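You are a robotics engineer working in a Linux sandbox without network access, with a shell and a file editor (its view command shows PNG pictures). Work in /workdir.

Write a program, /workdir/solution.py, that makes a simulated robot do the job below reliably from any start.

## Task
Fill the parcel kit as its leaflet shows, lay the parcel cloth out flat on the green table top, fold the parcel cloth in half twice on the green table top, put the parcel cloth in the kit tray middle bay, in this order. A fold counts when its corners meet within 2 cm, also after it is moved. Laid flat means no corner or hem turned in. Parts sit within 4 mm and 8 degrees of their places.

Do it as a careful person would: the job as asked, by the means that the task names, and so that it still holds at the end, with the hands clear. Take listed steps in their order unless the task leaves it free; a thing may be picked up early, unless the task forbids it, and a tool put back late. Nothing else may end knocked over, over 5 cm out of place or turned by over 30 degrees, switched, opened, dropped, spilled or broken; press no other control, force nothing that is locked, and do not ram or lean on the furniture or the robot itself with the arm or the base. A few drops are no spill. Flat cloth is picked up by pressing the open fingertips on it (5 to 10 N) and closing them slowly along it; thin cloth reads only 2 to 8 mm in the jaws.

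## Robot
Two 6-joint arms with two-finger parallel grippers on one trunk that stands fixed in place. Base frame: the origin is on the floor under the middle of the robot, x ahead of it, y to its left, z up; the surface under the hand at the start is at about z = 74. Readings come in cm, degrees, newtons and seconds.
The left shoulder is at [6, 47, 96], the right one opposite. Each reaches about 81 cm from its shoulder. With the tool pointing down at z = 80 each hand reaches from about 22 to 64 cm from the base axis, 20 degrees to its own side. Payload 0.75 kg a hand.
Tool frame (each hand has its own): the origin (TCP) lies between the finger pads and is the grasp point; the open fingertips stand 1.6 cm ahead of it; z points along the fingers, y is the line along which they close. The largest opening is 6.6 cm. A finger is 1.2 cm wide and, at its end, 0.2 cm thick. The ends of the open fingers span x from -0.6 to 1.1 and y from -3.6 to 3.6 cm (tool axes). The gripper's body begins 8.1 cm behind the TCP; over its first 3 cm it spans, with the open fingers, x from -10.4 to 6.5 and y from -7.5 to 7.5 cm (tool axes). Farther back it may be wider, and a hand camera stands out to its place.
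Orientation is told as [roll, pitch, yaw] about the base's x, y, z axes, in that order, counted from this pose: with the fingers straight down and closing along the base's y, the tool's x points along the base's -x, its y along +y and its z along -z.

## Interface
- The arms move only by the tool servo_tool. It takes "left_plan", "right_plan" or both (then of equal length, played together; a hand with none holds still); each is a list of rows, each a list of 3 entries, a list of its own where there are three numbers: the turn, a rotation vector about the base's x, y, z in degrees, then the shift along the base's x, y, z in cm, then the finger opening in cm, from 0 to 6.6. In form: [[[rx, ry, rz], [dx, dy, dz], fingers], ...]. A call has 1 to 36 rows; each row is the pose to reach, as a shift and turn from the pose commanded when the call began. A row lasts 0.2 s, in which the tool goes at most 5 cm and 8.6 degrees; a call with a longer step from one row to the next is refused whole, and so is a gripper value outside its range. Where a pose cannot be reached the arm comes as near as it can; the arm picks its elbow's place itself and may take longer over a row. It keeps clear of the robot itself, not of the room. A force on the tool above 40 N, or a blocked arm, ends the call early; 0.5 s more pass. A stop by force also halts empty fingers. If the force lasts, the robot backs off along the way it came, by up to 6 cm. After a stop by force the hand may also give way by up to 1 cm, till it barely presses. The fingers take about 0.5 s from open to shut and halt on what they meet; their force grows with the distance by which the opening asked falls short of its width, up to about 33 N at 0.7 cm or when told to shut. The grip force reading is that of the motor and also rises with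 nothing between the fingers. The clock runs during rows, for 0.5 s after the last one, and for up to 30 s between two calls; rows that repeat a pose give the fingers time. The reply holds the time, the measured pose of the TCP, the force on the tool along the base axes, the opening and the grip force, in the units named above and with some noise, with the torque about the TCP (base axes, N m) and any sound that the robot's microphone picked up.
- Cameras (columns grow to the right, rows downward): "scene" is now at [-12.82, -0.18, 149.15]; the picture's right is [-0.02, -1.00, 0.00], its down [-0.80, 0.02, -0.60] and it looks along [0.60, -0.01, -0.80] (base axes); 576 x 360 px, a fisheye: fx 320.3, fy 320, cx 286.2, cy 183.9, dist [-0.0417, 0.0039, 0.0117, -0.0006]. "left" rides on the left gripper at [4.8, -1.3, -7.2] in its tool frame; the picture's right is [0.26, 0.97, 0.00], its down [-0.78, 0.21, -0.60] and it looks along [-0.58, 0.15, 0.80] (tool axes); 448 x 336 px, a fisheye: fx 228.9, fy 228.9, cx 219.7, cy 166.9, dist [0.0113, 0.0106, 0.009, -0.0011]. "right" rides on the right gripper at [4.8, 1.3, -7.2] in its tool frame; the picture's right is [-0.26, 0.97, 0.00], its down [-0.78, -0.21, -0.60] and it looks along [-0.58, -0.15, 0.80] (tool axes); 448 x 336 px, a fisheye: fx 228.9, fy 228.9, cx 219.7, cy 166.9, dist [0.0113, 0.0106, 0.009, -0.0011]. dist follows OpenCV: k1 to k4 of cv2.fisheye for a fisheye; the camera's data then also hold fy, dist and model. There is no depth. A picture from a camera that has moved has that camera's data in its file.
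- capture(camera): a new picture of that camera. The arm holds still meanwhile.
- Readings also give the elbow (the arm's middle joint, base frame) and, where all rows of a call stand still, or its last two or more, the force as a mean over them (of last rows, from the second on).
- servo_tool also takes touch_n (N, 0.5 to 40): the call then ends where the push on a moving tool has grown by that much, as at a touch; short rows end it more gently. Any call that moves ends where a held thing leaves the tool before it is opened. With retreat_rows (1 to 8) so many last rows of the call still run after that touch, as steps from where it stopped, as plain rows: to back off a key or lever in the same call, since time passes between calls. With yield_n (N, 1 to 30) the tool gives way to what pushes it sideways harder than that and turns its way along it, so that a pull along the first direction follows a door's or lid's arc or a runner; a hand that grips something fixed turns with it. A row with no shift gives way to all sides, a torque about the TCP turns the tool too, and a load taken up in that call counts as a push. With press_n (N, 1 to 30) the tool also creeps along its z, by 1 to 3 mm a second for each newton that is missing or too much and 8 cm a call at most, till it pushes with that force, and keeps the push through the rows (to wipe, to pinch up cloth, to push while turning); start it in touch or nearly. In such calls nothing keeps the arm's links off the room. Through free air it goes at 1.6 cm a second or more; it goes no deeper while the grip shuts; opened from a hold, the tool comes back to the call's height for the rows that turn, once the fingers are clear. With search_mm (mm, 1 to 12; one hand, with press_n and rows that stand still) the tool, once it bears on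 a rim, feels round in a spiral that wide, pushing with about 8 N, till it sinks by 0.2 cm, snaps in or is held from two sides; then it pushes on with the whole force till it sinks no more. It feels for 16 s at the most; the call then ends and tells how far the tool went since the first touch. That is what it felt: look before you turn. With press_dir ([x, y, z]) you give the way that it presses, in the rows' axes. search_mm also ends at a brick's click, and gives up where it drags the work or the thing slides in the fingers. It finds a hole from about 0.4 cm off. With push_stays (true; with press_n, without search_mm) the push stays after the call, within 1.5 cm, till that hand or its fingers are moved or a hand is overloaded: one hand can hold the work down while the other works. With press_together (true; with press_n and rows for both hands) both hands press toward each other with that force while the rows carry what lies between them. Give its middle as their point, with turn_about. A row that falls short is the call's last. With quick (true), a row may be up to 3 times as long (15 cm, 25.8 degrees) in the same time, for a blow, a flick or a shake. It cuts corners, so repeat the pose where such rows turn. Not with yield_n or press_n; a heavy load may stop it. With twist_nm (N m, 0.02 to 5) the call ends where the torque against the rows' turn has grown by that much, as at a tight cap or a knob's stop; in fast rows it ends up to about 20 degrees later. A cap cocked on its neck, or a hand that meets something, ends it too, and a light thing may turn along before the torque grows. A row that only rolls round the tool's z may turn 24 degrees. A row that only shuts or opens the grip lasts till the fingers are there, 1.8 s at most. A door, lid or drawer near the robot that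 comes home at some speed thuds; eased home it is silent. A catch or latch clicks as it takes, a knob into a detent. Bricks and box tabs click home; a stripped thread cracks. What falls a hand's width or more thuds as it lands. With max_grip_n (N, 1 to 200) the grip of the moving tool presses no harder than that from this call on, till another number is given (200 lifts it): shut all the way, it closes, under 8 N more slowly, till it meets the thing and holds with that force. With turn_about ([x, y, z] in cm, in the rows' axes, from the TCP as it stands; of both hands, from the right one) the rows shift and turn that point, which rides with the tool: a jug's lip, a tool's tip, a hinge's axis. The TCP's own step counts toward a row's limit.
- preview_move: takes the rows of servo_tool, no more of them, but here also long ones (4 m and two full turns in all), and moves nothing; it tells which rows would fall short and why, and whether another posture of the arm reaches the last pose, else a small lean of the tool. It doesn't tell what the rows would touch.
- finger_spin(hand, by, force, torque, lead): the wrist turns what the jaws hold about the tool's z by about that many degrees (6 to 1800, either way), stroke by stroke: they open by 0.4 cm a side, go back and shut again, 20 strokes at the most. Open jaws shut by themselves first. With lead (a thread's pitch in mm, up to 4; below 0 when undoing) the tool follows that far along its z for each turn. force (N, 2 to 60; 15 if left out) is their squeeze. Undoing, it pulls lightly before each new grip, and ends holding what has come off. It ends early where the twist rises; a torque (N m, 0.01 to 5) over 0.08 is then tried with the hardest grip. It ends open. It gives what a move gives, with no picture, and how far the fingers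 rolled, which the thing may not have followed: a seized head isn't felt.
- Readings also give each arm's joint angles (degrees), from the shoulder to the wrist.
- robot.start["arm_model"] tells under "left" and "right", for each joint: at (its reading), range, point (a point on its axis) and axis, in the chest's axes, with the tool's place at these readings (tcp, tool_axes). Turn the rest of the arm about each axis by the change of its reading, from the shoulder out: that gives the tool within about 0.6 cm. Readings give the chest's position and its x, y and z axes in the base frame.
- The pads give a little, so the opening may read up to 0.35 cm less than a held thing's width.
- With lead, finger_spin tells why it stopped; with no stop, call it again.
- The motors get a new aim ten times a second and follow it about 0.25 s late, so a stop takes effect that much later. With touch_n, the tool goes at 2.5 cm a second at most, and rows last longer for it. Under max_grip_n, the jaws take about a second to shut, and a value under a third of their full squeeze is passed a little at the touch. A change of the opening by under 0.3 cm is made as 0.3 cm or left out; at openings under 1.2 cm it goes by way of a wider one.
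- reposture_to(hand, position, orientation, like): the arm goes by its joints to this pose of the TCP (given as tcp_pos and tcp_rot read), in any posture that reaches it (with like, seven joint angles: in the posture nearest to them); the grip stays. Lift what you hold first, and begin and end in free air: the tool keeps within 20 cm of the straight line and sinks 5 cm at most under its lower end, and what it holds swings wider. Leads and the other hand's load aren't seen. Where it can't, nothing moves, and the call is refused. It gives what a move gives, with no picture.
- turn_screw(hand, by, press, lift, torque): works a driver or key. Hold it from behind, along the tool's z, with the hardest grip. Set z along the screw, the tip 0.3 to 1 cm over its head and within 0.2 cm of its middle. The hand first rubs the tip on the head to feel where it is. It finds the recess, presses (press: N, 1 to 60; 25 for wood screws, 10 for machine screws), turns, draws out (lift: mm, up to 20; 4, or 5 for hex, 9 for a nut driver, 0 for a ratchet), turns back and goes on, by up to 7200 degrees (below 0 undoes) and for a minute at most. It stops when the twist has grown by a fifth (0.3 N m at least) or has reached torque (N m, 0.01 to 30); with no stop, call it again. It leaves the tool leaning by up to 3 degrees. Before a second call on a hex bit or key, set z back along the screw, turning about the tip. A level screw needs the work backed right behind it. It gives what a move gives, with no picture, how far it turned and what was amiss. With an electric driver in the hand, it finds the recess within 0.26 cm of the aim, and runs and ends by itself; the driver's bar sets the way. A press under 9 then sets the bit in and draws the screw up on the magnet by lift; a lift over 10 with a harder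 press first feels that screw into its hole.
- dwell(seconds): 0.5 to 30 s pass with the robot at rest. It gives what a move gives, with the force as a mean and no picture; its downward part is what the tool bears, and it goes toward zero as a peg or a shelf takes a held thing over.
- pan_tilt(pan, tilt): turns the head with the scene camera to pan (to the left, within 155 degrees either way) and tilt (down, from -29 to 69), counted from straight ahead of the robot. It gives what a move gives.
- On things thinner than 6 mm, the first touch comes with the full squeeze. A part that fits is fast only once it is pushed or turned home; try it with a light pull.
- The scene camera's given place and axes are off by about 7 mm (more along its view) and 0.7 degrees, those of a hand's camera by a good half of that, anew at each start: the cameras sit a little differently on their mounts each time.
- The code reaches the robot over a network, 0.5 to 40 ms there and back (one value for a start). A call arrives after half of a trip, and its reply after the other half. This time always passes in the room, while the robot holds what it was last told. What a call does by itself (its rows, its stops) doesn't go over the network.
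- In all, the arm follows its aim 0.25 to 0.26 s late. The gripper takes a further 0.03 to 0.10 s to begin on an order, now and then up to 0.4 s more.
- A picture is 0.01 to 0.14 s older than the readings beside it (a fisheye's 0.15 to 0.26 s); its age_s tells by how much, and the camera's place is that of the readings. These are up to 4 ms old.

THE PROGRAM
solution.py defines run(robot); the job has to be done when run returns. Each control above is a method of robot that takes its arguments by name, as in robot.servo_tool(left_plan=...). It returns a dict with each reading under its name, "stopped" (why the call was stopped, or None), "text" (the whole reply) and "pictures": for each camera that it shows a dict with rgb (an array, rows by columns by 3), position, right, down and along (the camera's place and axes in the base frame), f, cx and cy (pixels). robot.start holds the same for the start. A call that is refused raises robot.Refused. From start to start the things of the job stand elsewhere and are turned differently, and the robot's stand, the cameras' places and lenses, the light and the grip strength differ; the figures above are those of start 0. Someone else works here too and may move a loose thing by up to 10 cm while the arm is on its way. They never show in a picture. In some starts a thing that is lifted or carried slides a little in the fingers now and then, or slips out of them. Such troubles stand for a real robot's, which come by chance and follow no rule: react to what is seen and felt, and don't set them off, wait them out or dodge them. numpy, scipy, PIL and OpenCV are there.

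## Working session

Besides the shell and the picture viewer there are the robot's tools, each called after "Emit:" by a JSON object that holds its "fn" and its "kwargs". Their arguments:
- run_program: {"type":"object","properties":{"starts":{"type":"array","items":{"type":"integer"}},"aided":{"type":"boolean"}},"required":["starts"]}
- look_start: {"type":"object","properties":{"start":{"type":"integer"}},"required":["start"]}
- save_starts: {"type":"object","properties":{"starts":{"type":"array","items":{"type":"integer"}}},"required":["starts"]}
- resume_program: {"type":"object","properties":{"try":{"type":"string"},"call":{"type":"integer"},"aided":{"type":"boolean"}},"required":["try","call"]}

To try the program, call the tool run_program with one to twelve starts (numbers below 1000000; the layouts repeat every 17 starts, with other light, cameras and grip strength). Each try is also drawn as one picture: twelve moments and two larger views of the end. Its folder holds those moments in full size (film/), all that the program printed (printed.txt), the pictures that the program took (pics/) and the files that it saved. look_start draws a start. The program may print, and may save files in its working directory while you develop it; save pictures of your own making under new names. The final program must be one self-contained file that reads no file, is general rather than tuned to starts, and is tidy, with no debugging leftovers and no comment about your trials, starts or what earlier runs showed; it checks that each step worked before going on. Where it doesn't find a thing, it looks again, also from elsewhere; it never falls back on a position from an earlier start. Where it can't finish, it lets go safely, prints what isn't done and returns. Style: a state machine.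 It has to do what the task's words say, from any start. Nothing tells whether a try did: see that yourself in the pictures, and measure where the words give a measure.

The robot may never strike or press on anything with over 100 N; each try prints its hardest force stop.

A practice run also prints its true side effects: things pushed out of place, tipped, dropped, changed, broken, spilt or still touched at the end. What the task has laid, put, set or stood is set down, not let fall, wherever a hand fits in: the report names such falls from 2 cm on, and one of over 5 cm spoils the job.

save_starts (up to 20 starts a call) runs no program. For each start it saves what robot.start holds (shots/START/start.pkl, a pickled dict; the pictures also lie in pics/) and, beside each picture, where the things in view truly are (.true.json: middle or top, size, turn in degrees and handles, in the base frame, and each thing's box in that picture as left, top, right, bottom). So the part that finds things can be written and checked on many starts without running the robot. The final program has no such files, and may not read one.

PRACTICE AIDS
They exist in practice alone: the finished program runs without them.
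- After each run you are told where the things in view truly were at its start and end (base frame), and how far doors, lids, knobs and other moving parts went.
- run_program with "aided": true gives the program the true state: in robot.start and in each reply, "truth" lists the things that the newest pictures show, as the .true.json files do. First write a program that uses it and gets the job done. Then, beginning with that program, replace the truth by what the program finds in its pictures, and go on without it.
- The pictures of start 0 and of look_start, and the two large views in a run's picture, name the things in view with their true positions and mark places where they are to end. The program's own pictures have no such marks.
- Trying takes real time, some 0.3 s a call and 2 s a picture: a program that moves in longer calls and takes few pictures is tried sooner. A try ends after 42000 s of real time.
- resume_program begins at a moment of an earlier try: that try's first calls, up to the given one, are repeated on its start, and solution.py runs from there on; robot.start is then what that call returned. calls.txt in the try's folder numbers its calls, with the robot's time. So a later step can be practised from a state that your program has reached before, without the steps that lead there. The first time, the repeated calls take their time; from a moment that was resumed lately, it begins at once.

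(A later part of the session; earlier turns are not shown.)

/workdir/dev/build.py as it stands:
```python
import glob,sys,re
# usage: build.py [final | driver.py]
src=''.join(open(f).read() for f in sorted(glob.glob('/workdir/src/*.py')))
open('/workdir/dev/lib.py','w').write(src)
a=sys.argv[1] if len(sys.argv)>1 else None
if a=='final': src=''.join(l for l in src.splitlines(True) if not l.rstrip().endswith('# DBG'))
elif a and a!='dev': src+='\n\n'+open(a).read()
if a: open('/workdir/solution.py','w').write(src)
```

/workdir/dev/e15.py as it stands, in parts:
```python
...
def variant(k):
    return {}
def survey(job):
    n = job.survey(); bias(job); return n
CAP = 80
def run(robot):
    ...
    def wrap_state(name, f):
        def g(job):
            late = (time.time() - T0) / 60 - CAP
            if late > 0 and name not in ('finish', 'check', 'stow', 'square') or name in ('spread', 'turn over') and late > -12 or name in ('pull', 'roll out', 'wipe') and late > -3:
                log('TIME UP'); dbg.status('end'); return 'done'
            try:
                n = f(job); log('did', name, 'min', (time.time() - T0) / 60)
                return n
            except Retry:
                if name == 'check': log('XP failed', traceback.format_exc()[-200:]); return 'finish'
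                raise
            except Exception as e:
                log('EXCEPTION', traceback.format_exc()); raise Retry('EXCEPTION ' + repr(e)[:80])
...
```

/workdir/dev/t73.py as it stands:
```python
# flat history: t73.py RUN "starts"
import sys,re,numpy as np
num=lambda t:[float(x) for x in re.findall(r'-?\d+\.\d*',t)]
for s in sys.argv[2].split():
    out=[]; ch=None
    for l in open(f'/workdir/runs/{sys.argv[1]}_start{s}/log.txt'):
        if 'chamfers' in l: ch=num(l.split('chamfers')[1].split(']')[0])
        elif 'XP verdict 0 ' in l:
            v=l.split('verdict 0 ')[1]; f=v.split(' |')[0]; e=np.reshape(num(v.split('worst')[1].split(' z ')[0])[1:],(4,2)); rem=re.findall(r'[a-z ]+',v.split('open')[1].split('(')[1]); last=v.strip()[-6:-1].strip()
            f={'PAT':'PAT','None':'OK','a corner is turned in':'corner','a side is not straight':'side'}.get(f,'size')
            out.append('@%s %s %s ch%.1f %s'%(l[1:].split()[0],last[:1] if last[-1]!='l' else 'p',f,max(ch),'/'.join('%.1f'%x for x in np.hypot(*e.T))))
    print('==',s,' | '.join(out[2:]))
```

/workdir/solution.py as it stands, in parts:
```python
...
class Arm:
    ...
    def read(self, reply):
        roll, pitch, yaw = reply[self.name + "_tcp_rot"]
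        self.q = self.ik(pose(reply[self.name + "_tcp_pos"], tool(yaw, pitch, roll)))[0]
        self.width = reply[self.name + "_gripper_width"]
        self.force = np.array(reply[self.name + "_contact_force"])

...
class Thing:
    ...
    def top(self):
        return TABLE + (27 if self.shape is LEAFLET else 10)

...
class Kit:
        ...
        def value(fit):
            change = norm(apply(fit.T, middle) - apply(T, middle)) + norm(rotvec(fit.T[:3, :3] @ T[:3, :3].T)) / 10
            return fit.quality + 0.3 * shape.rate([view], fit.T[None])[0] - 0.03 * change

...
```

```bash
cd /workdir/dev; cat > undef.py <<'E'
# undefined and unused names in solution.py
import ast,builtins,symtable,re
src=open('/workdir/solution.py').read(); top=symtable.symtable(src,'s','exec'); defined={s.get_name() for s in top.get_symbols() if s.is_assigned() or s.is_imported()}|set(dir(builtins))
def walk(t):
    for s in t.get_symbols():
        if s.is_global() and s.is_referenced() and s.get_name() not in defined: print('undefined',s.get_name(),t.get_name(),t.get_lineno())
        if t.get_type()=='function' and s.is_local() and not s.is_referenced() and s.get_name() not in ('_','self') and not s.get_name().startswith('.'):
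            if not any(s.get_name() in [x.get_name() for x in d.get_symbols()] for d in desc(t)): print('unused local',s.get_name(),t.get_name(),t.get_lineno())
    for c in t.get_children(): walk(c)
def desc(t):
    for c in t.get_children(): yield c; yield from desc(c)
walk(top)
tree=ast.parse(src); names={n.name for n in ast.walk(tree) if isinstance(n,(ast.FunctionDef,ast.ClassDef))}|{n.id for n in ast.walk(tree) if isinstance(n,ast.Name) and n.id.isupper()}|{n.attr for n in ast.walk(tree) if isinstance(n,ast.Attribute) and isinstance(n.ctx,ast.Store)}
print('once only',[n for n in names if len(re.findall(r'\b'+n+r'\b',src))<2])
stored={n.attr for n in ast.walk(tree) if isinstance(n,ast.Attribute) and isinstance(n.ctx,ast.Store)}; loaded={n.attr for n in ast.walk(tree) if isinstance(n,ast.Attribute) and isinstance(n.ctx,ast.Load)}
print('never read',stored-loaded)
known=stored|names|{n.id for n in ast.walk(tree) if isinstance(n,ast.Name) and isinstance(n.ctx,ast.Store)}
print('self.x unknown',{n.attr for n in ast.walk(tree) if isinstance(n,ast.Attribute) and isinstance(n.value,ast.Name) and n.value.id in('self','rig','hands','finder','kit','arm','outline') and n.attr not in known})
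E
python3 undef.py
python3 - <<'E'
s=open('e15.py').read()
s=s.replace("    return {}\n","    return {'pin': (0.6, 0.35)[k % 2]}\n").replace("CAP = 80","CAP = 92").replace("'roll out', ","")
open('e15.py','w').write(s)
E
cp -r ../src ../src_033; python3 build.py e15.py; python3 t59.py "[4]" fold | tail -3
```

```text
unused local share balls 217
unused local masses weight 245
unused local total share 372
unused local x box_edges 483
unused local half_x box_edges 483
unused local half_y box_edges 483
unused local sense box_edges 483
unused local trim box_edges 483
unused local eye edges 522
unused local width respond 573
unused local view respond 614
unused local T respond 614
unused local corners __init__ 683
unused local T respond 742
unused local width respond 742
unused local up score 751
unused local slant score 751
unused local rim score 751
unused local r score 751
unused local middle score 751
unused local s score 751
unused local poses rate 787
unused local materials search 791
unused local shape __init__ 824
unused local cameras misses 933
undefined self top 971
unused local step way 1068
unused local step glide 1074
unused local rows go_all 1194
unused local turns find_block 1354
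unused local thing vacant 1440
unused local views candidates 1446
unused local outside candidates 1446
unused local middle_bay candidates 1446
unused local spin refine 1453
unused local depth refine 1453
unused local arcs __init__ 1570
unused local shape __init__ 1799
unused local block __init__ 1799
unused local share shutting 2332
unused local width vary 2340
unused local arm pinches 2441
unused local grab pinches 2441
unused local radii together 2459
unused local away staging 2504
unused local middle hover 2512
unused local T push 2528
unused local ways stroke 2540
unused local rows stroke 2540
unused local T stroke 2540
unused local side level 2548
unused local before drag 2561
unused local height lift 2569
unused local widths take 2574
unused local grabs undo 2614
unused local up lay 2619
unused local way_out loosen 2625
unused local middle look 2708
unused local distance look 2708
unused local cost draw_out 2799
unused local cost tauten 2833
unused local along wipe 2886
unused local cost wipe 2886
unused local effort choose 2946
unused local way put_down 3043
unused local cost fold 3085
unused local cost fold_over 3112
unused local views fold_over 3112
unused local stops onto_tail 3142
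unused local shift onto_tail 3142
unused local cost slide 3193
unused local cost stow 3210
unused local covered check 3245
once only []
never read set()
self.x unknown set()
== 4 front 22.0 board 58.9 wall -37.4 leaflet end [59.71 -6.29] place [39.55  9.3 ]
  inspect>fold 1cpu 6s fold>inspect 1cpu 28s (([29.5 13.5] 1.45)) fold over>inspect 2cpu 69s ((5.00 4.87 (28 3))) (([42.01  4.25] (16)) ([30.69  4.25] (4)))
    stow>slide 0 slide>inspect 1cpu 29s (([36.05 -3.15] 3.22 0.80)) (0 0 0 8 16 16 16 16) stow>square 1cpu 30s ((16.40 -0.05 -0.04)) ((1.65 (5 0))) square>check 0cpu 12s ((0 0 0)) check>RETRY 
```

Emit:
{"fn": "run_program", "kwargs": {"starts": [213,219,215,216,204,206,208,210,212,214,217,220], "aided": true}}

```text
start 213: the program ran to its end; ended at 836 s after 409 calls; force stops 0; side effects: none; picture: runs/033_start213/film.png
truly, at the start (base frame, cm): black foam block middle [39.8, 39.0, 76.0], turned -128.0 degrees; pink foam block middle [40.4, 19.7, 76.0], turned -96.0 degrees; thread reel middle [48.9, 9.9, 77.1], turned 78.0 degrees; gum bottle middle [37.4, -6.2, 77.9], turned 77.0 degrees; gum bottle middle [50.2, -22.4, 77.9], turned 64.0 degrees; thread reel middle [41.6, 9.4, 77.1], turned 179.0 degrees; candle middle [25.7, 10.6, 78.2], turned -56.0 degrees; wax stick middle [25.2, -4.3, 74.8], turned -90.0 degrees; parcel seal middle [40.7, -17.0, 78.2], turned -89.0 degrees; wax stick middle [32.6, 2.6, 74.8], turned -96.0 degrees; candle middle [41.1, -24.7, 78.2], turned -102.0 degrees; parcel cloth middle [48.9, -4.5, 75.9], its own corners [[39.8, -1.4, 74.1], [52.1, 0.6, 74.1], [63.4, -6.4, 74.1], [46.3, -16.3, 74.1]], 28% lying open; green table top top [52.0, -10.0, 74.0], turned -90.0 degrees; kit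 tray middle bay top [39.0, -43.0, 74.4], turned -90.0 degrees; kit tray middle [39.0, -43.0, 75.5], turned -90.0 degrees; parcel kit leaflet middle [66.9, 23.3, 87.3], turned -86.0 degrees
truly, at the end (base frame, cm): black foam block middle [39.1, -30.4, 76.4], turned -91.0 degrees; pink foam block middle [38.5, -55.4, 76.4], turned 89.0 degrees; thread reel middle [48.2, -30.6, 77.5], turned 77.0 degrees; gum bottle middle [42.1, -30.5, 78.3], turned 45.0 degrees; gum bottle middle [36.1, -30.4, 78.3], turned 63.0 degrees; thread reel middle [30.1, -30.3, 77.5], turned -167.0 degrees; candle middle [29.1, -55.2, 78.6], turned -131.0 degrees; wax stick middle [43.2, -55.4, 78.9], turned -178.0 degrees; parcel seal middle [38.4, -55.4, 78.6], turned -150.0 degrees; wax stick middle [33.8, -55.3, 78.9], turned -180.0 degrees; candle middle [47.9, -55.6, 78.6], turned -148.0 degrees; parcel cloth middle [39.3, 9.3, 74.2], its own corners [[25.3, 29.3, 74.6], [52.0, 27.0, 74.1], [53.2, -11.0, 74.1], [24.3, -8.6, 74.1]], 93% lying open; green table top top [52.0, -10.0, 74.0], turned -90.0 degrees; kit tray middle bay top [38.9, -43.0, 74.4], turned -91.0 degrees; parcel kit leaflet middle [66.9, 23.3, 87.3], turned -86.0 degrees; kit tray middle [38.9, -43.0, 75.5], turned -91.0 degrees
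the cloth is not flat yet: a side is 15.7 cm off its length
the cloth is not flat yet: a side is 5.0 cm off its length
the cloth is not flat yet: a side is 5.3 cm off its length
the cloth is not flat yet: a side is 4.2 cm off its length
the cloth is not flat yet: a side is not straight
the cloth is not flat yet: a side is 4.6 cm off its length
the cloth is not flat yet: a side is 2.3 cm off its length

start 219: the program ran to its end; ended at 872 s after 427 calls; force stops 0; side effects: none; picture: runs/033_start219/film.png
truly, at the start (base frame, cm): black foam block middle [33.5, 23.7, 76.0], turned -89.0 degrees; pink foam block middle [33.8, 16.5, 76.0], turned -91.0 degrees; thread reel middle [43.5, 37.5, 77.1], turned -130.0 degrees; gum bottle middle [21.9, 7.8, 77.9], turned -46.0 degrees; gum bottle middle [38.7, -25.7, 77.9], turned 80.0 degrees; thread reel middle [44.3, 1.6, 77.1], turned -8.0 degrees; candle middle [23.2, 2.6, 78.2], turned -62.0 degrees; wax stick middle [20.0, -5.3, 74.8], turned -95.0 degrees; parcel seal middle [45.1, -27.8, 78.2], turned 179.0 degrees; wax stick middle [29.5, -16.0, 74.8], turned -128.0 degrees; candle middle [39.1, -19.0, 78.2], turned -69.0 degrees; parcel cloth middle [43.3, -11.6, 75.9], its own corners [[33.7, -7.9, 74.1], [47.0, -3.4, 74.3], [58.7, -14.0, 74.1], [45.5, -15.8, 75.9]], 26% lying open; green table top top [47.0, -15.0, 74.0], turned -90.0 degrees; kit tray middle bay top [34.0, -48.0, 74.4], turned -90.0 degrees; kit tray middle [34.0, -48.0, 75.5], turned -90.0 degrees
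truly, at the end (base frame, cm): black foam block middle [33.5, -35.6, 76.4], turned 90.0 degrees; pink foam block middle [33.4, -60.5, 76.4], turned 90.0 degrees; thread reel middle [24.5, -35.6, 77.5], turned 155.0 degrees; gum bottle middle [30.5, -35.6, 78.3], turned -92.0 degrees; gum bottle middle [36.6, -35.6, 78.3], turned 110.0 degrees; thread reel middle [42.5, -35.6, 77.5], turned -38.0 degrees; candle middle [24.0, -60.4, 78.6], turned -168.0 degrees; wax stick middle [28.7, -60.4, 78.9], turned -90.0 degrees; parcel seal middle [33.3, -60.5, 78.6], turned 28.0 degrees; wax stick middle [38.1, -60.6, 78.9], turned -179.0 degrees; parcel cloth middle [37.5, 9.3, 74.2], its own corners [[23.3, 30.6, 74.2], [51.5, 29.1, 74.2], [52.1, -11.8, 74.6], [22.7, -10.5, 74.8]], 96% lying open; green table top top [47.0, -15.0, 74.0], turned -90.0 degrees; kit tray middle bay top [33.5, -48.1, 74.4], turned -90.0 degrees; parcel kit leaflet middle [66.9, 27.0, 87.3], turned -90.0 degrees; kit tray middle [33.5, -48.1, 75.5], turned -90.0 degrees
the cloth is not flat yet: a side is 18.2 cm off its length
the cloth is not flat yet: a side is 4.9 cm off its length
the cloth is not flat yet: a side is 4.5 cm off its length
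the cloth is not flat yet: a side is 2.7 cm off its length
the cloth is not flat yet: a corner is turned in
the cloth is not flat yet: a side is 2.7 cm off its length

start 215: the program ran to its end; ended at 870 s after 440 calls; force stops 0; side effects: none; picture: runs/033_start215/film.png
truly, at the start (base frame, cm): black foam block middle [33.5, 30.0, 76.0], turned -90.0 degrees; pink foam block middle [36.2, 21.1, 76.0], turned 98.0 degrees; thread reel middle [32.5, 5.2, 77.1], turned -93.0 degrees; gum bottle middle [29.4, -13.0, 77.9], turned -72.0 degrees; gum bottle middle [45.1, 9.7, 77.9], turned -1.0 degrees; thread reel middle [24.0, 37.1, 77.1], turned -99.0 degrees; candle middle [27.5, 9.8, 78.2], turned -103.0 degrees; wax stick middle [21.8, 3.1, 74.8], turned -106.0 degrees; parcel seal middle [41.6, -20.5, 78.2], turned -51.0 degrees; wax stick middle [27.5, -4.1, 74.8], turned -104.0 degrees; candle middle [37.5, -10.3, 78.2], turned -121.0 degrees; parcel cloth middle [46.1, -7.1, 75.7], its own corners [[36.6, -1.2, 74.1], [50.0, -3.1, 74.1], [62.5, -6.7, 74.1], [42.9, -20.1, 74.1]], 31% lying open; green table top top [47.0, -10.0, 74.0], turned -90.0 degrees; kit tray middle bay top [34.0, -43.0, 74.4], turned -90.0 degrees; kit tray middle [34.0, -43.0, 75.5], turned -90.0 degrees; parcel kit leaflet middle [62.6, 28.1, 87.3], turned -96.0 degrees
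truly, at the end (base frame, cm): black foam block middle [33.8, -30.5, 76.4], turned 90.0 degrees; pink foam block middle [33.8, -55.4, 76.4], turned -90.0 degrees; thread reel middle [42.9, -30.6, 77.5], turned -139.0 degrees; gum bottle middle [36.7, -30.6, 78.3], turned -103.0 degrees; gum bottle middle [30.8, -30.4, 78.3], turned -46.0 degrees; thread reel middle [24.8, -30.5, 77.5], turned 111.0 degrees; candle middle [24.5, -55.4, 78.6], turned -149.0 degrees; wax stick middle [29.1, -55.4, 78.9], turned -178.0 degrees; parcel seal middle [33.8, -55.4, 78.6], turned -111.0 degrees; wax stick middle [38.5, -55.4, 78.9], turned -178.0 degrees; candle middle [43.2, -55.4, 78.6], turned 179.0 degrees; parcel cloth middle [34.8, 9.4, 74.2], its own corners [[20.2, 30.5, 74.3], [46.5, 26.2, 74.1], [49.1, -11.9, 74.2], [19.7, -10.6, 74.1]], 96% lying open; green table top top [47.0, -10.0, 74.0], turned -90.0 degrees; kit tray middle bay top [33.9, -43.0, 74.4], turned -90.0 degrees; parcel kit leaflet middle [62.6, 28.1, 87.3], turned -96.0 degrees; kit tray middle [33.9, -43.0, 75.5], turned -90.0 degrees
the cloth is not flat yet: a side is 15.8 cm off its length
the cloth is not flat yet: a side is 3.5 cm off its length
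the cloth is not flat yet: a side is 4.1 cm off its length
the cloth is not flat yet: a side is 2.7 cm off its length
the cloth is not flat yet: a side is 1.7 cm off its length
pull: a move was stopped: the arm fell short
the cloth is not flat yet: a side is 1.4 cm off its length
the cloth is not flat yet: a corner is turned in
the cloth is not flat yet: a side is 1.9 cm off its length
the cloth is not flat yet: a corner is turned in

start 216: the program ran to its end; ended at 861 s after 434 calls; force stops 0; side effects: none; picture: runs/033_start216/film.png
truly, at the start (base frame, cm): black foam block middle [45.0, 39.2, 76.0], turned -116.0 degrees; pink foam block middle [42.1, 23.9, 76.0], turned 91.0 degrees; thread reel middle [30.2, 8.1, 77.1], turned 162.0 degrees; gum bottle middle [25.1, -11.0, 77.9], turned -71.0 degrees; gum bottle middle [31.2, 15.9, 77.9], turned 106.0 degrees; thread reel middle [48.7, 12.5, 77.1], turned -43.0 degrees; candle middle [40.6, 12.1, 78.2], turned -106.0 degrees; wax stick middle [37.6, 1.9, 74.8], turned -92.0 degrees; parcel seal middle [50.5, -19.6, 78.2], turned -143.0 degrees; wax stick middle [33.3, -5.6, 74.8], turned -87.0 degrees; candle middle [38.4, -19.1, 78.2], turned -88.0 degrees; parcel cloth middle [54.6, -5.9, 75.7], its own corners [[46.3, 1.2, 74.1], [58.4, -0.5, 74.1], [68.8, -11.8, 74.1], [47.3, -19.0, 74.1]], 33% lying open; green table top top [52.0, -10.0, 74.0], turned -90.0 degrees; kit tray middle bay top [39.0, -43.0, 74.4], turned -90.0 degrees; kit tray middle [39.0, -43.0, 75.5], turned -90.0 degrees; parcel kit leaflet middle [69.0, 31.0, 87.3], turned -91.0 degrees
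truly, at the end (base frame, cm): black foam block middle [38.3, -30.6, 76.4], turned 90.0 degrees; pink foam block middle [38.4, -55.5, 76.4], turned -90.0 degrees; thread reel middle [47.3, -30.6, 77.5], turned 117.0 degrees; gum bottle middle [41.3, -30.7, 78.3], turned -116.0 degrees; gum bottle middle [35.2, -30.6, 78.3], turned 17.0 degrees; thread reel middle [29.3, -30.8, 77.5], turned -103.0 degrees; candle middle [29.1, -55.6, 78.6], turned -121.0 degrees; wax stick middle [33.6, -55.5, 78.9], turned -88.0 degrees; parcel seal middle [38.3, -55.5, 78.6], turned 172.0 degrees; wax stick middle [43.0, -55.4, 78.9], turned -177.0 degrees; candle middle [47.8, -55.4, 78.6], turned -133.0 degrees; parcel cloth middle [39.3, 10.5, 74.1], its own corners [[24.5, 30.1, 74.4], [51.3, 28.6, 74.1], [53.7, -9.3, 74.1], [24.4, -10.4, 74.1]], 96% lying open; green table top top [52.0, -10.0, 74.0], turned -90.0 degrees; kit tray middle bay top [38.4, -43.1, 74.4], turned -90.0 degrees; parcel kit leaflet middle [69.0, 31.0, 87.3], turned -91.0 degrees; kit tray middle [38.4, -43.1, 75.5], turned -90.0 degrees
take: the fingers shut to 0.0 cm, not on the wax stick
the cloth is not flat yet: a side is 19.8 cm off its length
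the cloth is not flat yet: a side is 5.0 cm off its length
the cloth is not flat yet: a side is 3.0 cm off its length
the cloth is not flat yet: a side is 2.9 cm off its length
the cloth is not flat yet: a side is 2.5 cm off its length
the cloth is not flat yet: a side is 2.0 cm off its length
the cloth is not flat yet: a side is not straight
the cloth is not flat yet: a side is 1.7 cm off its length
the cloth is not flat yet: a corner is turned in

start 204: the program ran to its end; ended at 972 s after 500 calls; force stops 0; side effects: none; picture: runs/033_start204/film.png
truly, at the start (base frame, cm): black foam block middle [31.9, 47.0, 76.0], turned 25.0 degrees; pink foam block middle [37.4, 27.6, 76.0], turned -78.0 degrees; thread reel middle [31.7, 17.3, 77.1], turned -95.0 degrees; gum bottle middle [49.0, -13.1, 77.9], turned -147.0 degrees; gum bottle middle [25.4, 0.3, 77.9], turned 121.0 degrees; thread reel middle [44.3, 42.9, 77.1], turned 8.0 degrees; candle middle [20.9, 21.1, 78.2], turned -86.0 degrees; wax stick middle [23.5, 11.9, 74.8], turned -105.0 degrees; parcel seal middle [37.6, 17.2, 78.2], turned 145.0 degrees; wax stick middle [32.1, -0.3, 74.8], turned -114.0 degrees; candle middle [42.1, -8.7, 78.2], turned -118.0 degrees; parcel cloth middle [46.1, 7.1, 75.7], its own corners [[35.1, 14.5, 74.1], [46.9, 14.5, 74.1], [61.2, 4.0, 74.1], [42.1, -6.3, 74.1]], 32% lying open; green table top top [47.0, 0.0, 74.0], turned -90.0 degrees; kit tray middle bay top [34.0, -33.0, 74.4], turned -90.0 degrees; kit tray middle [34.0, -33.0, 75.5], turned -90.0 degrees; parcel kit leaflet middle [62.2, 37.2, 87.3], turned -89.0 degrees
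truly, at the end (base frame, cm): black foam block middle [33.3, -20.9, 76.4], turned 90.0 degrees; pink foam block middle [32.9, -45.7, 76.4], turned 90.0 degrees; thread reel middle [24.2, -20.8, 77.5], turned -51.0 degrees; gum bottle middle [36.3, -21.0, 78.3], turned -147.0 degrees; gum bottle middle [30.2, -20.9, 78.3], turned 60.0 degrees; thread reel middle [42.2, -20.9, 77.5], turned -81.0 degrees; candle middle [23.6, -45.7, 78.6], turned -23.0 degrees; wax stick middle [28.2, -45.7, 78.9], turned 90.0 degrees; parcel seal middle [32.9, -45.7, 78.6], turned 56.0 degrees; wax stick middle [37.7, -45.8, 78.9], turned -180.0 degrees; candle middle [42.4, -45.8, 78.6], turned -163.0 degrees; parcel cloth middle [35.2, 9.2, 74.2], its own corners [[21.1, 30.5, 74.5], [50.2, 29.3, 74.1], [49.4, -12.2, 74.1], [19.8, -10.6, 74.1]], 98% lying open; green table top top [47.0, 0.0, 74.0], turned -90.0 degrees; kit tray middle bay top [33.1, -33.3, 74.4], turned -90.0 degrees; kit tray middle [33.1, -33.3, 75.5], turned -90.0 degrees; parcel kit leaflet middle [62.2, 37.2, 87.3], turned -89.0 degrees
the cloth is not flat yet: a side is 15.7 cm off its length
the cloth is not flat yet: a side is 6.1 cm off its length
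the cloth is not flat yet: a side is 4.6 cm off its length
the cloth is not flat yet: a side is 3.1 cm off its length
the cloth is not flat yet: a side is 2.0 cm off its length
the cloth is not flat yet: a side is not straight
the cloth is not flat yet: a side is 2.4 cm off its length

start 206: the program ran to its end; ended at 888 s after 449 calls; force stops 0; side effects: none; picture: runs/033_start206/film.png
truly, at the start (base frame, cm): black foam block middle [32.3, 42.0, 76.0], turned 111.0 degrees; pink foam block middle [33.7, 26.3, 76.0], turned -101.0 degrees; thread reel middle [33.6, 12.0, 77.1], turned -100.0 degrees; gum bottle middle [25.6, -10.5, 77.9], turned -49.0 degrees; gum bottle middle [32.4, 3.3, 77.9], turned -4.0 degrees; thread reel middle [40.3, 15.9, 77.1], turned -24.0 degrees; candle middle [33.8, 18.0, 78.2], turned -54.0 degrees; wax stick middle [21.4, 7.4, 74.8], turned -69.0 degrees; parcel seal middle [32.8, -9.0, 78.2], turned -156.0 degrees; wax stick middle [27.4, 7.0, 74.8], turned -98.0 degrees; candle middle [40.1, -18.1, 78.2], turned -63.0 degrees; parcel cloth middle [47.6, -1.3, 75.6], its own corners [[36.9, 3.0, 74.1], [51.6, 6.9, 74.1], [60.7, -6.3, 74.1], [43.6, -14.5, 74.3]], 31% lying open; green table top top [47.0, -5.0, 74.0], turned -90.0 degrees; kit tray middle bay top [34.0, -38.0, 74.4], turned -90.0 degrees; kit tray middle [34.0, -38.0, 75.5], turned -90.0 degrees; parcel kit leaflet middle [61.5, 32.9, 87.3], turned -91.0 degrees
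truly, at the end (base frame, cm): black foam block middle [33.5, -25.7, 76.4], turned -89.0 degrees; pink foam block middle [33.7, -50.5, 76.4], turned 91.0 degrees; thread reel middle [42.5, -25.7, 77.5], turned -160.0 degrees; gum bottle middle [36.5, -25.7, 78.3], turned -77.0 degrees; gum bottle middle [30.4, -25.8, 78.3], turned -48.0 degrees; thread reel middle [24.5, -25.9, 77.5], turned -70.0 degrees; candle middle [24.4, -50.7, 78.6], turned -142.0 degrees; wax stick middle [38.5, -50.5, 78.9], turned -178.0 degrees; parcel seal middle [33.7, -50.5, 78.6], turned 149.0 degrees; wax stick middle [29.0, -50.6, 78.9], turned 91.0 degrees; candle middle [43.2, -50.5, 78.6], turned -107.0 degrees; parcel cloth middle [33.0, -3.2, 74.7], its own corners [[25.5, 5.6, 74.3], [26.1, 5.7, 74.1], [26.6, 6.5, 75.4], [26.8, 8.0, 75.2]], 26% lying open; green table top top [47.0, -5.0, 74.0], turned -90.0 degrees; kit tray middle bay top [33.7, -38.1, 74.4], turned -89.0 degrees; kit tray middle [33.7, -38.1, 75.5], turned -89.0 degrees; parcel kit leaflet middle [61.5, 32.9, 87.3], turned -91.0 degrees
the cloth is not flat yet: a side is 18.8 cm off its length
the cloth is not flat yet: a side is 4.6 cm off its length
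the cloth is not flat yet: a side is 2.1 cm off its length

start 208: the program ran to its end; ended at 850 s after 417 calls; force stops 0; side effects: none; picture: runs/033_start208/film.png
truly, at the start (base frame, cm): black foam block middle [34.6, 28.5, 76.0], turned -29.0 degrees; pink foam block middle [44.1, 10.7, 76.0], turned 91.0 degrees; thread reel middle [36.7, -10.2, 77.1], turned -113.0 degrees; gum bottle middle [24.9, -26.0, 77.9], turned -90.0 degrees; gum bottle middle [37.6, -17.0, 77.9], turned 96.0 degrees; thread reel middle [46.1, -0.2, 77.1], turned 143.0 degrees; candle middle [31.5, 3.2, 78.2], turned -71.0 degrees; wax stick middle [28.0, -5.2, 74.8], turned -84.0 degrees; parcel seal middle [44.0, -33.3, 78.2], turned 18.0 degrees; wax stick middle [30.2, -17.0, 74.8], turned -86.0 degrees; candle middle [36.1, -27.7, 78.2], turned -84.0 degrees; parcel cloth middle [53.4, -18.7, 75.8], its own corners [[43.5, -16.7, 74.1], [53.2, -10.1, 74.1], [69.5, -18.0, 74.1], [50.0, -32.6, 74.2]], 32% lying open; green table top top [52.0, -20.0, 74.0], turned -90.0 degrees; kit tray middle bay top [39.0, -53.0, 74.4], turned -90.0 degrees; kit tray middle [39.0, -53.0, 75.5], turned -90.0 degrees; parcel kit leaflet middle [68.7, 14.4, 87.3], turned -92.0 degrees
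truly, at the end (base frame, cm): black foam block middle [38.9, -40.6, 76.4], turned 90.0 degrees; pink foam block middle [39.0, -65.4, 76.4], turned -90.0 degrees; thread reel middle [47.9, -40.6, 77.5], turned -157.0 degrees; gum bottle middle [42.0, -40.6, 78.3], turned -150.0 degrees; gum bottle middle [35.9, -40.7, 78.3], turned 52.0 degrees; thread reel middle [30.0, -40.7, 77.5], turned 128.0 degrees; candle middle [29.7, -65.5, 78.6], turned -175.0 degrees; wax stick middle [34.3, -65.5, 78.9], turned 2.0 degrees; parcel seal middle [38.9, -65.4, 78.6], turned -42.0 degrees; wax stick middle [43.7, -65.4, 78.9], turned 95.0 degrees; candle middle [48.5, -65.4, 78.6], turned -144.0 degrees; parcel cloth middle [37.9, -3.6, 74.4], its own corners [[30.3, 6.3, 74.3], [30.7, 6.0, 74.1], [31.4, 6.0, 75.5], [31.2, 6.8, 74.9]], 27% lying open; green table top top [52.0, -20.0, 74.0], turned -90.0 degrees; kit tray middle bay top [39.0, -53.0, 74.4], turned -90.0 degrees; parcel kit leaflet middle [68.7, 14.4, 87.3], turned -92.0 degrees; kit tray middle [39.0, -53.0, 75.5], turned -90.0 degrees
the cloth is not flat yet: a side is 16.7 cm off its length
the cloth is not flat yet: a side is 11.7 cm off its length
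the cloth is not flat yet: a side is 6.7 cm off its length
the cloth is not flat yet: a side is 1.3 cm off its length

start 210: the program ran to its end; ended at 929 s after 455 calls; force stops 0; side effects: none; picture: runs/033_start210/film.png
truly, at the start (base frame, cm): black foam block middle [35.0, 28.9, 76.0], turned -90.0 degrees; pink foam block middle [36.2, 20.6, 76.0], turned -90.0 degrees; thread reel middle [30.2, 9.5, 77.1], turned 5.0 degrees; gum bottle middle [37.3, -2.6, 77.9], turned -96.0 degrees; gum bottle middle [34.2, -12.4, 77.9], turned -114.0 degrees; thread reel middle [43.5, 13.3, 77.1], turned 149.0 degrees; candle middle [40.0, 5.7, 78.2], turned -70.0 degrees; wax stick middle [26.4, -4.1, 74.8], turned -55.0 degrees; parcel seal middle [25.0, -13.8, 78.2], turned -7.0 degrees; wax stick middle [32.9, -0.4, 74.8], turned -92.0 degrees; candle middle [41.2, -16.3, 78.2], turned -77.0 degrees; parcel cloth middle [49.4, -9.0, 75.7], its own corners [[41.0, -3.5, 74.1], [54.0, -3.9, 74.2], [65.0, -10.4, 74.1], [43.3, -20.0, 74.1]], 30% lying open; green table top top [52.0, -10.0, 74.0], turned -90.0 degrees; kit tray middle bay top [39.0, -43.0, 74.4], turned -90.0 degrees; kit tray middle [39.0, -43.0, 75.5], turned -90.0 degrees
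truly, at the end (base frame, cm): black foam block middle [38.2, -30.8, 76.4], turned 91.0 degrees; pink foam block middle [38.4, -55.7, 76.4], turned 91.0 degrees; thread reel middle [47.1, -30.7, 77.5], turned -39.0 degrees; gum bottle middle [35.1, -30.8, 78.3], turned -139.0 degrees; gum bottle middle [41.1, -30.7, 78.3], turned -158.0 degrees; thread reel middle [29.2, -30.8, 77.5], turned 90.0 degrees; candle middle [29.1, -55.8, 78.6], turned -115.0 degrees; wax stick middle [43.1, -55.7, 78.9], turned 92.0 degrees; parcel seal middle [38.3, -55.7, 78.6], turned -81.0 degrees; wax stick middle [33.6, -55.8, 78.9], turned -179.0 degrees; candle middle [47.9, -55.6, 78.6], turned -120.0 degrees; parcel cloth middle [36.7, -2.5, 74.5], its own corners [[28.7, 6.2, 74.3], [29.1, 6.1, 74.1], [29.8, 6.8, 75.4], [29.3, 7.8, 74.9]], 26% lying open; green table top top [52.0, -10.0, 74.0], turned -90.0 degrees; kit tray middle bay top [38.4, -43.2, 74.4], turned -89.0 degrees; kit tray middle [38.4, -43.2, 75.5], turned -89.0 degrees; parcel kit leaflet middle [71.0, 25.0, 87.3], turned -91.0 degrees
the cloth is not flat yet: a side is 16.8 cm off its length
the cloth is not flat yet: a side is 5.3 cm off its length
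the cloth is not flat yet: a side is 5.5 cm off its length
the cloth is not flat yet: a side is 2.5 cm off its length
the cloth is not flat yet: a side is not straight
the cloth is not flat yet: a side is 2.2 cm off its length
the cloth is not flat yet: a side is 2.3 cm off its length

start 212: the program ran to its end; ended at 839 s after 443 calls; force stops 0; side effects: none; picture: runs/033_start212/film.png
truly, at the start (base frame, cm): black foam block middle [35.0, 38.0, 76.0], turned 32.0 degrees; pink foam block middle [38.5, 21.0, 76.0], turned -90.0 degrees; thread reel middle [27.2, 13.0, 77.1], turned 141.0 degrees; gum bottle middle [38.2, -13.3, 77.9], turned 168.0 degrees; gum bottle middle [37.3, -5.2, 77.9], turned 167.0 degrees; thread reel middle [35.9, 1.5, 77.1], turned 98.0 degrees; candle middle [45.5, 5.7, 78.2], turned -79.0 degrees; wax stick middle [30.3, -12.7, 74.8], turned -109.0 degrees; parcel seal middle [55.1, -20.4, 78.2], turned -175.0 degrees; wax stick middle [29.9, 2.7, 74.8], turned -86.0 degrees; candle middle [40.1, -20.9, 78.2], turned -104.0 degrees; parcel cloth middle [52.0, -4.2, 75.8], its own corners [[41.2, 0.7, 74.1], [51.9, 5.8, 74.3], [65.0, -7.2, 74.1], [47.4, -17.0, 74.1]], 34% lying open; green table top top [52.0, -10.0, 74.0], turned -90.0 degrees; kit tray middle bay top [39.0, -43.0, 74.4], turned -90.0 degrees; kit tray middle [39.0, -43.0, 75.5], turned -90.0 degrees; parcel kit leaflet middle [64.7, 27.3, 87.3], turned -96.0 degrees
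truly, at the end (base frame, cm): black foam block middle [38.2, -30.7, 76.4], turned 90.0 degrees; pink foam block middle [38.2, -55.6, 76.4], turned 90.0 degrees; thread reel middle [47.2, -30.8, 77.5], turned 95.0 degrees; gum bottle middle [35.1, -30.7, 78.3], turned 137.0 degrees; gum bottle middle [41.2, -30.7, 78.3], turned 120.0 degrees; thread reel middle [29.2, -30.8, 77.5], turned 67.0 degrees; candle middle [28.8, -55.5, 78.6], turned -109.0 degrees; wax stick middle [42.8, -55.6, 78.9], turned 91.0 degrees; parcel seal middle [38.1, -55.5, 78.6], turned -131.0 degrees; wax stick middle [33.4, -55.5, 78.9], turned 91.0 degrees; candle middle [47.7, -55.6, 78.6], turned -150.0 degrees; parcel cloth middle [36.3, 10.3, 74.1], its own corners [[22.5, 30.9, 74.4], [50.5, 30.8, 74.1], [50.9, -9.8, 74.5], [21.7, -10.5, 74.1]], 97% lying open; green table top top [52.0, -10.0, 74.0], turned -90.0 degrees; kit tray middle bay top [38.3, -43.2, 74.4], turned -90.0 degrees; parcel kit leaflet middle [64.7, 27.3, 87.3], turned -96.0 degrees; kit tray middle [38.3, -43.2, 75.5], turned -90.0 degrees
the cloth is not flat yet: a side is 15.7 cm off its length
the cloth is not flat yet: a side is 4.5 cm off its length
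pull: the cloth has been moved
the cloth is not flat yet: a side is 5.7 cm off its length
the cloth is not flat yet: a side is 3.6 cm off its length
pull: the cloth has been moved
the cloth is not flat yet: a side is 2.1 cm off its length
the cloth is not flat yet: a side is 2.5 cm off its length
pull: the cloth has been moved
the cloth is not flat yet: a side is 2.0 cm off its length
the cloth is not flat yet: a side is 2.0 cm off its length
the cloth is not flat yet: a side is not straight

start 214: the program ran to its end; ended at 843 s after 423 calls; force stops 0; side effects: none; picture: runs/033_start214/film.png
truly, at the start (base frame, cm): black foam block middle [36.9, 42.2, 76.0], turned -90.0 degrees; pink foam block middle [40.4, 28.0, 76.0], turned -75.0 degrees; thread reel middle [33.0, 11.0, 77.1], turned -89.0 degrees; gum bottle middle [22.5, -8.9, 77.9], turned -84.0 degrees; gum bottle middle [34.9, -7.2, 77.9], turned -25.0 degrees; thread reel middle [39.2, 11.1, 77.1], turned -3.0 degrees; candle middle [28.4, 18.7, 78.2], turned -121.0 degrees; wax stick middle [20.1, 1.2, 74.8], turned -77.0 degrees; parcel seal middle [37.1, -13.6, 78.2], turned -10.0 degrees; wax stick middle [26.3, 2.9, 74.8], turned -93.0 degrees; candle middle [30.5, -17.2, 78.2], turned -72.0 degrees; parcel cloth middle [46.1, -1.8, 75.7], its own corners [[36.4, 4.2, 74.1], [49.3, 4.1, 74.1], [62.0, -5.9, 74.1], [39.8, -15.1, 74.1]], 34% lying open; green table top top [47.0, -5.0, 74.0], turned -90.0 degrees; kit tray middle bay top [34.0, -38.0, 74.4], turned -90.0 degrees; kit tray middle [34.0, -38.0, 75.5], turned -90.0 degrees; parcel kit leaflet middle [64.6, 28.2, 87.3], turned -89.0 degrees
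truly, at the end (base frame, cm): black foam block middle [34.1, -25.6, 76.4], turned 89.0 degrees; pink foam block middle [33.7, -50.6, 76.4], turned -91.0 degrees; thread reel middle [43.0, -25.6, 77.5], turned -120.0 degrees; gum bottle middle [37.1, -25.7, 78.3], turned -114.0 degrees; gum bottle middle [31.1, -25.5, 78.3], turned -71.0 degrees; thread reel middle [25.0, -25.4, 77.5], turned 41.0 degrees; candle middle [43.1, -50.6, 78.6], turned 133.0 degrees; wax stick middle [38.4, -50.6, 78.9], turned 2.0 degrees; parcel seal middle [33.6, -50.5, 78.6], turned -160.0 degrees; wax stick middle [28.9, -50.6, 78.9], turned -180.0 degrees; candle middle [24.2, -50.5, 78.6], turned -147.0 degrees; parcel cloth middle [36.8, 9.9, 74.1], its own corners [[22.1, 28.9, 74.4], [49.1, 28.1, 74.1], [51.1, -9.6, 74.1], [21.8, -10.8, 74.1]], 94% lying open; green table top top [47.0, -5.0, 74.0], turned -90.0 degrees; kit tray middle bay top [33.9, -38.1, 74.4], turned -91.0 degrees; parcel kit leaflet middle [64.6, 28.2, 87.3], turned -89.0 degrees; kit tray middle [33.9, -38.1, 75.5], turned -91.0 degrees
seat: the gum bottle is not seen in its place
the cloth is not flat yet: a side is 17.6 cm off its length
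the cloth is not flat yet: a side is 5.5 cm off its length
the cloth is not flat yet: a side is 4.4 cm off its length
the cloth is not flat yet: a side is 2.1 cm off its length
the cloth is not flat yet: a side is 1.8 cm off its length
the cloth is not flat yet: a side is 2.0 cm off its length
the cloth is not flat yet: a side is 2.0 cm off its length
the cloth is not flat yet: a corner is turned in
the cloth is not flat yet: a side is 2.0 cm off its length

start 217: the program ran to its end; ended at 927 s after 466 calls; force stops 0; side effects: none; picture: runs/033_start217/film.png
truly, at the start (base frame, cm): black foam block middle [35.4, 33.7, 76.0], turned -70.0 degrees; pink foam block middle [34.2, 15.3, 76.0], turned -90.0 degrees; thread reel middle [23.3, 3.2, 77.1], turned -104.0 degrees; gum bottle middle [21.6, -17.8, 77.9], turned -96.0 degrees; gum bottle middle [31.2, -15.9, 77.9], turned -68.0 degrees; thread reel middle [40.5, 2.3, 77.1], turned 10.0 degrees; candle middle [27.2, 9.4, 78.2], turned -64.0 degrees; wax stick middle [24.2, -9.3, 74.8], turned -98.0 degrees; parcel seal middle [47.1, -26.3, 78.2], turned -16.0 degrees; wax stick middle [28.6, -3.6, 74.8], turned -95.0 degrees; candle middle [30.4, -28.2, 78.2], turned -122.0 degrees; parcel cloth middle [49.3, -12.6, 75.8], its own corners [[40.0, -7.4, 74.1], [52.5, -7.8, 74.1], [62.2, -18.0, 74.1], [47.2, -25.0, 74.1]], 32% lying open; green table top top [47.0, -15.0, 74.0], turned -90.0 degrees; kit tray middle bay top [34.0, -48.0, 74.4], turned -90.0 degrees; kit tray middle [34.0, -48.0, 75.5], turned -90.0 degrees; parcel kit leaflet middle [62.7, 26.8, 87.3], turned -91.0 degrees
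truly, at the end (base frame, cm): black foam block middle [33.7, -35.6, 76.4], turned 90.0 degrees; pink foam block middle [33.3, -60.5, 76.4], turned 90.0 degrees; thread reel middle [42.7, -35.6, 77.5], turned -164.0 degrees; gum bottle middle [36.8, -35.6, 78.3], turned -126.0 degrees; gum bottle middle [30.7, -35.6, 78.3], turned -82.0 degrees; thread reel middle [24.7, -35.5, 77.5], turned 56.0 degrees; parcel cloth middle [35.7, 12.6, 74.3], its own corners [[28.9, 33.4, 74.8], [29.3, 33.4, 74.3], [29.4, -8.3, 74.1], [29.0, -7.9, 74.9]], 51% lying open; green table top top [47.0, -15.0, 74.0], turned -90.0 degrees; kit tray middle bay top [33.5, -48.0, 74.4], turned -90.0 degrees; parcel kit leaflet middle [62.7, 26.8, 87.3], turned -91.0 degrees; kit tray middle [33.5, -48.0, 75.5], turned -90.0 degrees
take: the fingers shut to 0.0 cm, not on the thread reel
the cloth is not flat yet: a side is 18.7 cm off its length
the cloth is not flat yet: a side is 5.1 cm off its length
the cloth is not flat yet: a side is 4.3 cm off its length
the cloth is not flat yet: a side is 3.6 cm off its length
the cloth is not flat yet: a side is 4.9 cm off its length
the cloth is not flat yet: a side is 1.4 cm off its length
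the cloth is not flat yet: a corner is turned in

start 220: the program ran to its end; ended at 841 s after 417 calls; force stops 0; side effects: none; picture: runs/033_start220/film.png
truly, at the start (base frame, cm): black foam block middle [38.9, 38.5, 76.0], turned 119.0 degrees; pink foam block middle [39.6, 18.9, 76.0], turned -91.0 degrees; thread reel middle [28.8, -19.0, 77.1], turned -137.0 degrees; gum bottle middle [35.3, -15.6, 77.9], turned -76.0 degrees; gum bottle middle [42.1, -21.8, 77.9], turned 29.0 degrees; thread reel middle [51.1, 12.4, 77.1], turned -103.0 degrees; candle middle [39.2, 7.7, 78.2], turned -85.0 degrees; wax stick middle [25.3, 2.3, 74.8], turned -101.0 degrees; parcel seal middle [44.9, 10.1, 78.2], turned 86.0 degrees; wax stick middle [33.5, 4.5, 74.8], turned -89.0 degrees; candle middle [34.9, -9.0, 78.2], turned -121.0 degrees; parcel cloth middle [50.7, -5.8, 75.7], its own corners [[41.7, -1.6, 74.1], [53.7, 2.6, 74.8], [65.0, -8.8, 74.1], [46.8, -19.1, 74.1]], 30% lying open; kit tray middle bay top [39.0, -43.0, 74.4], turned -90.0 degrees; kit tray middle [39.0, -43.0, 75.5], turned -90.0 degrees
truly, at the end (base frame, cm): black foam block middle [38.6, -30.6, 76.4], turned -90.0 degrees; pink foam block middle [38.3, -55.6, 76.4], turned -90.0 degrees; thread reel middle [47.6, -30.6, 77.5], turned -168.0 degrees; gum bottle middle [41.6, -30.6, 78.3], turned -106.0 degrees; gum bottle middle [35.6, -30.5, 78.3], turned 14.0 degrees; thread reel middle [29.6, -30.6, 77.5], turned -164.0 degrees; candle middle [47.7, -55.7, 78.6], turned -160.0 degrees; wax stick middle [33.6, -55.6, 78.9], turned -89.0 degrees; parcel seal middle [38.3, -55.5, 78.6], turned -50.0 degrees; wax stick middle [43.0, -55.7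, 78.9], turned 1.0 degrees; candle middle [29.0, -55.5, 78.6], turned 164.0 degrees; parcel cloth middle [34.0, -3.7, 74.7], its own corners [[26.7, 5.4, 74.3], [27.5, 5.4, 74.1], [27.4, 5.7, 75.4], [27.3, 7.3, 75.0]], 26% lying open; green table top top [52.0, -10.0, 74.0], turned -90.0 degrees; kit tray middle bay top [38.5, -43.1, 74.4], turned -90.0 degrees; kit tray middle [38.5, -43.1, 75.5], turned -90.0 degrees
the cloth is not flat yet: a side is 18.9 cm off its length
the cloth is not flat yet: a side is 5.2 cm off its length
the cloth is not flat yet: a side is 4.4 cm off its length
```

```bash
cd /workdir/dev; for s in 213 219 215 216 204 206 208 210 212 214 217 220; do echo "== $s $(grep -h 'XP VARIANT' ../runs/033_start$s/log.txt | sed 's/.*VARIANT//') $(grep -h ' did ' ../runs/033_start$s/log.txt | sed -E 's/.*did (.*) min ([0-9]+).*/\1:\2/' | grep -v '^take\|^seat\|^pass\|^set down\|^inspect\|^wake\|^calib' | tr '\n' ' ') $(grep -h 'REAL MIN' ../runs/033_start$s/log.txt)"; done; python3 t73.py 033 "213 219 215 216 204 206 208 210 212 214 217 220"
```

```text
== 213  {'pin': 0.35} survey:4 draw out:57 pull:62 pull:67 pull:71 pull:75 spread:89  [409 836] REAL MIN 89.62 cpu 96.48
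== 219  {'pin': 0.35} survey:4 draw out:58 pull:63 pull:68 pull:72 pull:76 spread:91 slant:94  [427 872] REAL MIN 94.44 cpu 102.85
== 215  {'pin': 0.35} survey:4 draw out:60 pull:65 pull:69 pull:73 regain:74 wipe:80 pull:83 pull:85  [440 870] REAL MIN 86.10 cpu 100.45
== 216  {'pin': 0.6} survey:4 recover:40 draw out:56 pull:60 pull:65 pull:69 pull:72 wipe:78 pull:81 pull:84  [434 860] REAL MIN 84.98 cpu 99.17
== 204  {'pin': 0.6} survey:4 draw out:62 pull:65 pull:70 pull:73 pull:76 slant:80 pull:83 slant:86 pull:89 slant:92  [500 972] REAL MIN 92.95 cpu 113.89
== 206  {'pin': 0.6} survey:4 draw out:54 pull:59 pull:64 slant:67 fold:77 fold over:94  [449 888] REAL MIN 94.77 cpu 87.52
== 208  {'pin': 0.35} survey:4 draw out:46 spread:46 fetch:58 pull:64 pull:69 pull:73 fold:83 fold over:98  [417 850] REAL MIN 98.92 cpu 132.96
== 210  {'pin': 0.6} survey:4 draw out:53 pull:57 pull:62 pull:66 pull:69 wipe:72 pull:75 fold:82 fold over:99  [455 929] REAL MIN 99.45 cpu 102.85
== 212  {'pin': 0.6} survey:4 draw out:54 regain:56 pull:62 regain:63 pull:67 regain:69 pull:73 spread:86  [443 839] REAL MIN 87.41 cpu 110.41
== 214  {'pin': 0.35} survey:5 recover:26 draw out:55 pull:60 pull:65 pull:69 pull:73 wipe:78 pull:81 pull:85  [423 843] REAL MIN 85.63 cpu 105.32
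== 217  {'pin': 0.35} survey:4 recover:22 draw out:57 pull:62 pull:66 pull:70 pull:74 wipe:82 wipe:85 slant:89 fold:96  [466 927] REAL MIN 96.84 cpu 104.07
== 220  {'pin': 0.6} survey:4 draw out:53 pull:57 pull:62 slant:65 fold:77 fold over:94  [417 841] REAL MIN 94.32 cpu 88.36
== 213 @346 p size ch9.8 0.9/14.7/0.9/1.6 | @360 p size ch0.5 0.3/3.8/2.9/1.0 | @373 p side ch2.1 0.4/5.5/0.5/0.6 | @386 p size ch0.9 0.1/1.9/4.5/1.9 | @409 p size ch3.5 1.7/4.0/0.1/1.6
== 219 @350 p size ch7.8 3.0/10.8/3.9/11.8 | @364 p size ch4.0 1.5/0.4/1.3/7.7 | @378 p corner ch4.0 0.5/0.4/0.6/8.7 | @392 p size ch0.4 0.8/0.5/2.5/0.4 | @417 p OK ch0.9 0.4/0.4/1.2/0.1
== 215 @355 p size ch11.7 1.7/16.4/1.3/0.7 | @368 p size ch3.5 2.8/4.5/4.2/2.7 | @381 p size ch2.0 0.5/6.0/0.7/0.7 | @397 p size ch2.0 0.5/6.0/0.7/0.7 | @414 w corner ch1.8 0.5/5.7/0.8/0.6 | @427 p size ch1.8 1.4/3.8/1.4/0.4 | @440 p corner ch1.9 0.4/4.8/0.5/0.3
== 216 @347 p size ch14.6 0.7/17.9/0.7/1.1 | @361 p size ch2.5 1.5/5.6/1.3/0.4 | @375 p size ch2.2 0.7/6.0/0.8/1.4 | @389 p size ch1.9 1.1/4.2/0.9/0.4 | @406 w side ch2.3 1.1/4.4/0.9/0.4 | @420 p size ch1.7 0.5/4.9/0.6/0.9 | @434 p corner ch2.0 0.9/3.3/0.7/0.3
== 204 @386 p size ch5.6 0.5/11.4/0.7/0.8 | @400 p size ch1.8 0.3/2.1/5.0/2.1 | @416 p size ch0.2 0.5/0.5/0.5/2.0 | @430 p OK ch0.5 0.0/0.6/0.1/0.2 | @447 p side ch0.5 0.1/0.1/0.6/0.0 | @461 p OK ch0.5 0.1/0.6/0.1/0.6 | @477 p size ch1.8 0.1/0.1/0.6/0.1 | @491 p OK ch0.4 0.1/0.5/0.1/0.6
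== 206 @367 p size ch5.0 1.2/9.9/1.2/1.9 | @381 p OK ch0.2 0.9/0.4/0.2/0.5 | @395 p OK ch0.3 0.1/0.1/0.6/0.1
== 208 @335 p size ch7.5 8.5/2.4/11.0/5.1 | @349 p size ch0.3 1.3/0.3/1.3/0.6 | @363 p OK ch0.3 0.4/0.0/0.6/0.3
== 210 @337 p size ch9.5 2.0/13.2/1.1/1.0 | @351 p size ch2.8 2.2/4.1/1.7/0.6 | @364 p side ch2.4 0.9/3.2/0.5/0.4 | @377 p size ch1.7 1.9/1.7/1.5/0.2 | @389 w size ch0.5 2.6/0.3/0.5/0.4 | @402 p OK ch0.3 0.2/0.1/0.4/0.4
== 212 @342 p size ch6.2 8.0/9.1/1.3/4.4 | @356 p size ch6.1 8.6/0.1/0.2/0.1 | @370 p size ch5.8 8.6/0.1/0.2/0.1 | @384 p size ch5.6 7.9/0.4/0.0/0.4 | @398 p size ch5.4 7.9/0.4/0.0/0.4 | @412 p size ch6.1 7.9/0.2/0.3/0.4 | @443 p side ch1.5 1.2/0.3/0.3/0.1
== 214 @338 p size ch12.7 1.1/16.6/0.9/1.7 | @351 p size ch2.8 1.3/5.9/1.0/0.4 | @364 p size ch1.9 0.4/3.8/0.9/2.8 | @377 p size ch1.8 1.7/2.7/1.2/0.6 | @394 w size ch2.0 1.7/3.4/1.2/0.6 | @410 p corner ch1.8 0.3/3.9/0.4/0.4 | @423 p size ch1.9 1.4/3.0/0.9/0.5
== 217 @343 p size ch9.3 5.5/9.2/2.0/5.7 | @362 p size ch3.5 7.1/5.1/4.0/3.9 | @375 p size ch1.9 5.5/4.0/1.1/3.0 | @388 p size ch2.1 5.4/0.3/0.3/0.4 | @416 w corner ch0.9 4.9/0.1/0.1/0.1 | @434 w OK ch0.6 1.0/0.1/0.1/0.1 | @450 w OK ch0.2 0.1/0.4/0.4/0.5
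== 220 @338 p size ch8.4 0.9/14.6/0.8/1.5 | @351 p OK ch0.4 0.6/0.5/0.1/0.5 | @364 p OK ch0.3 0.4/0.5/0.4/0.1
```

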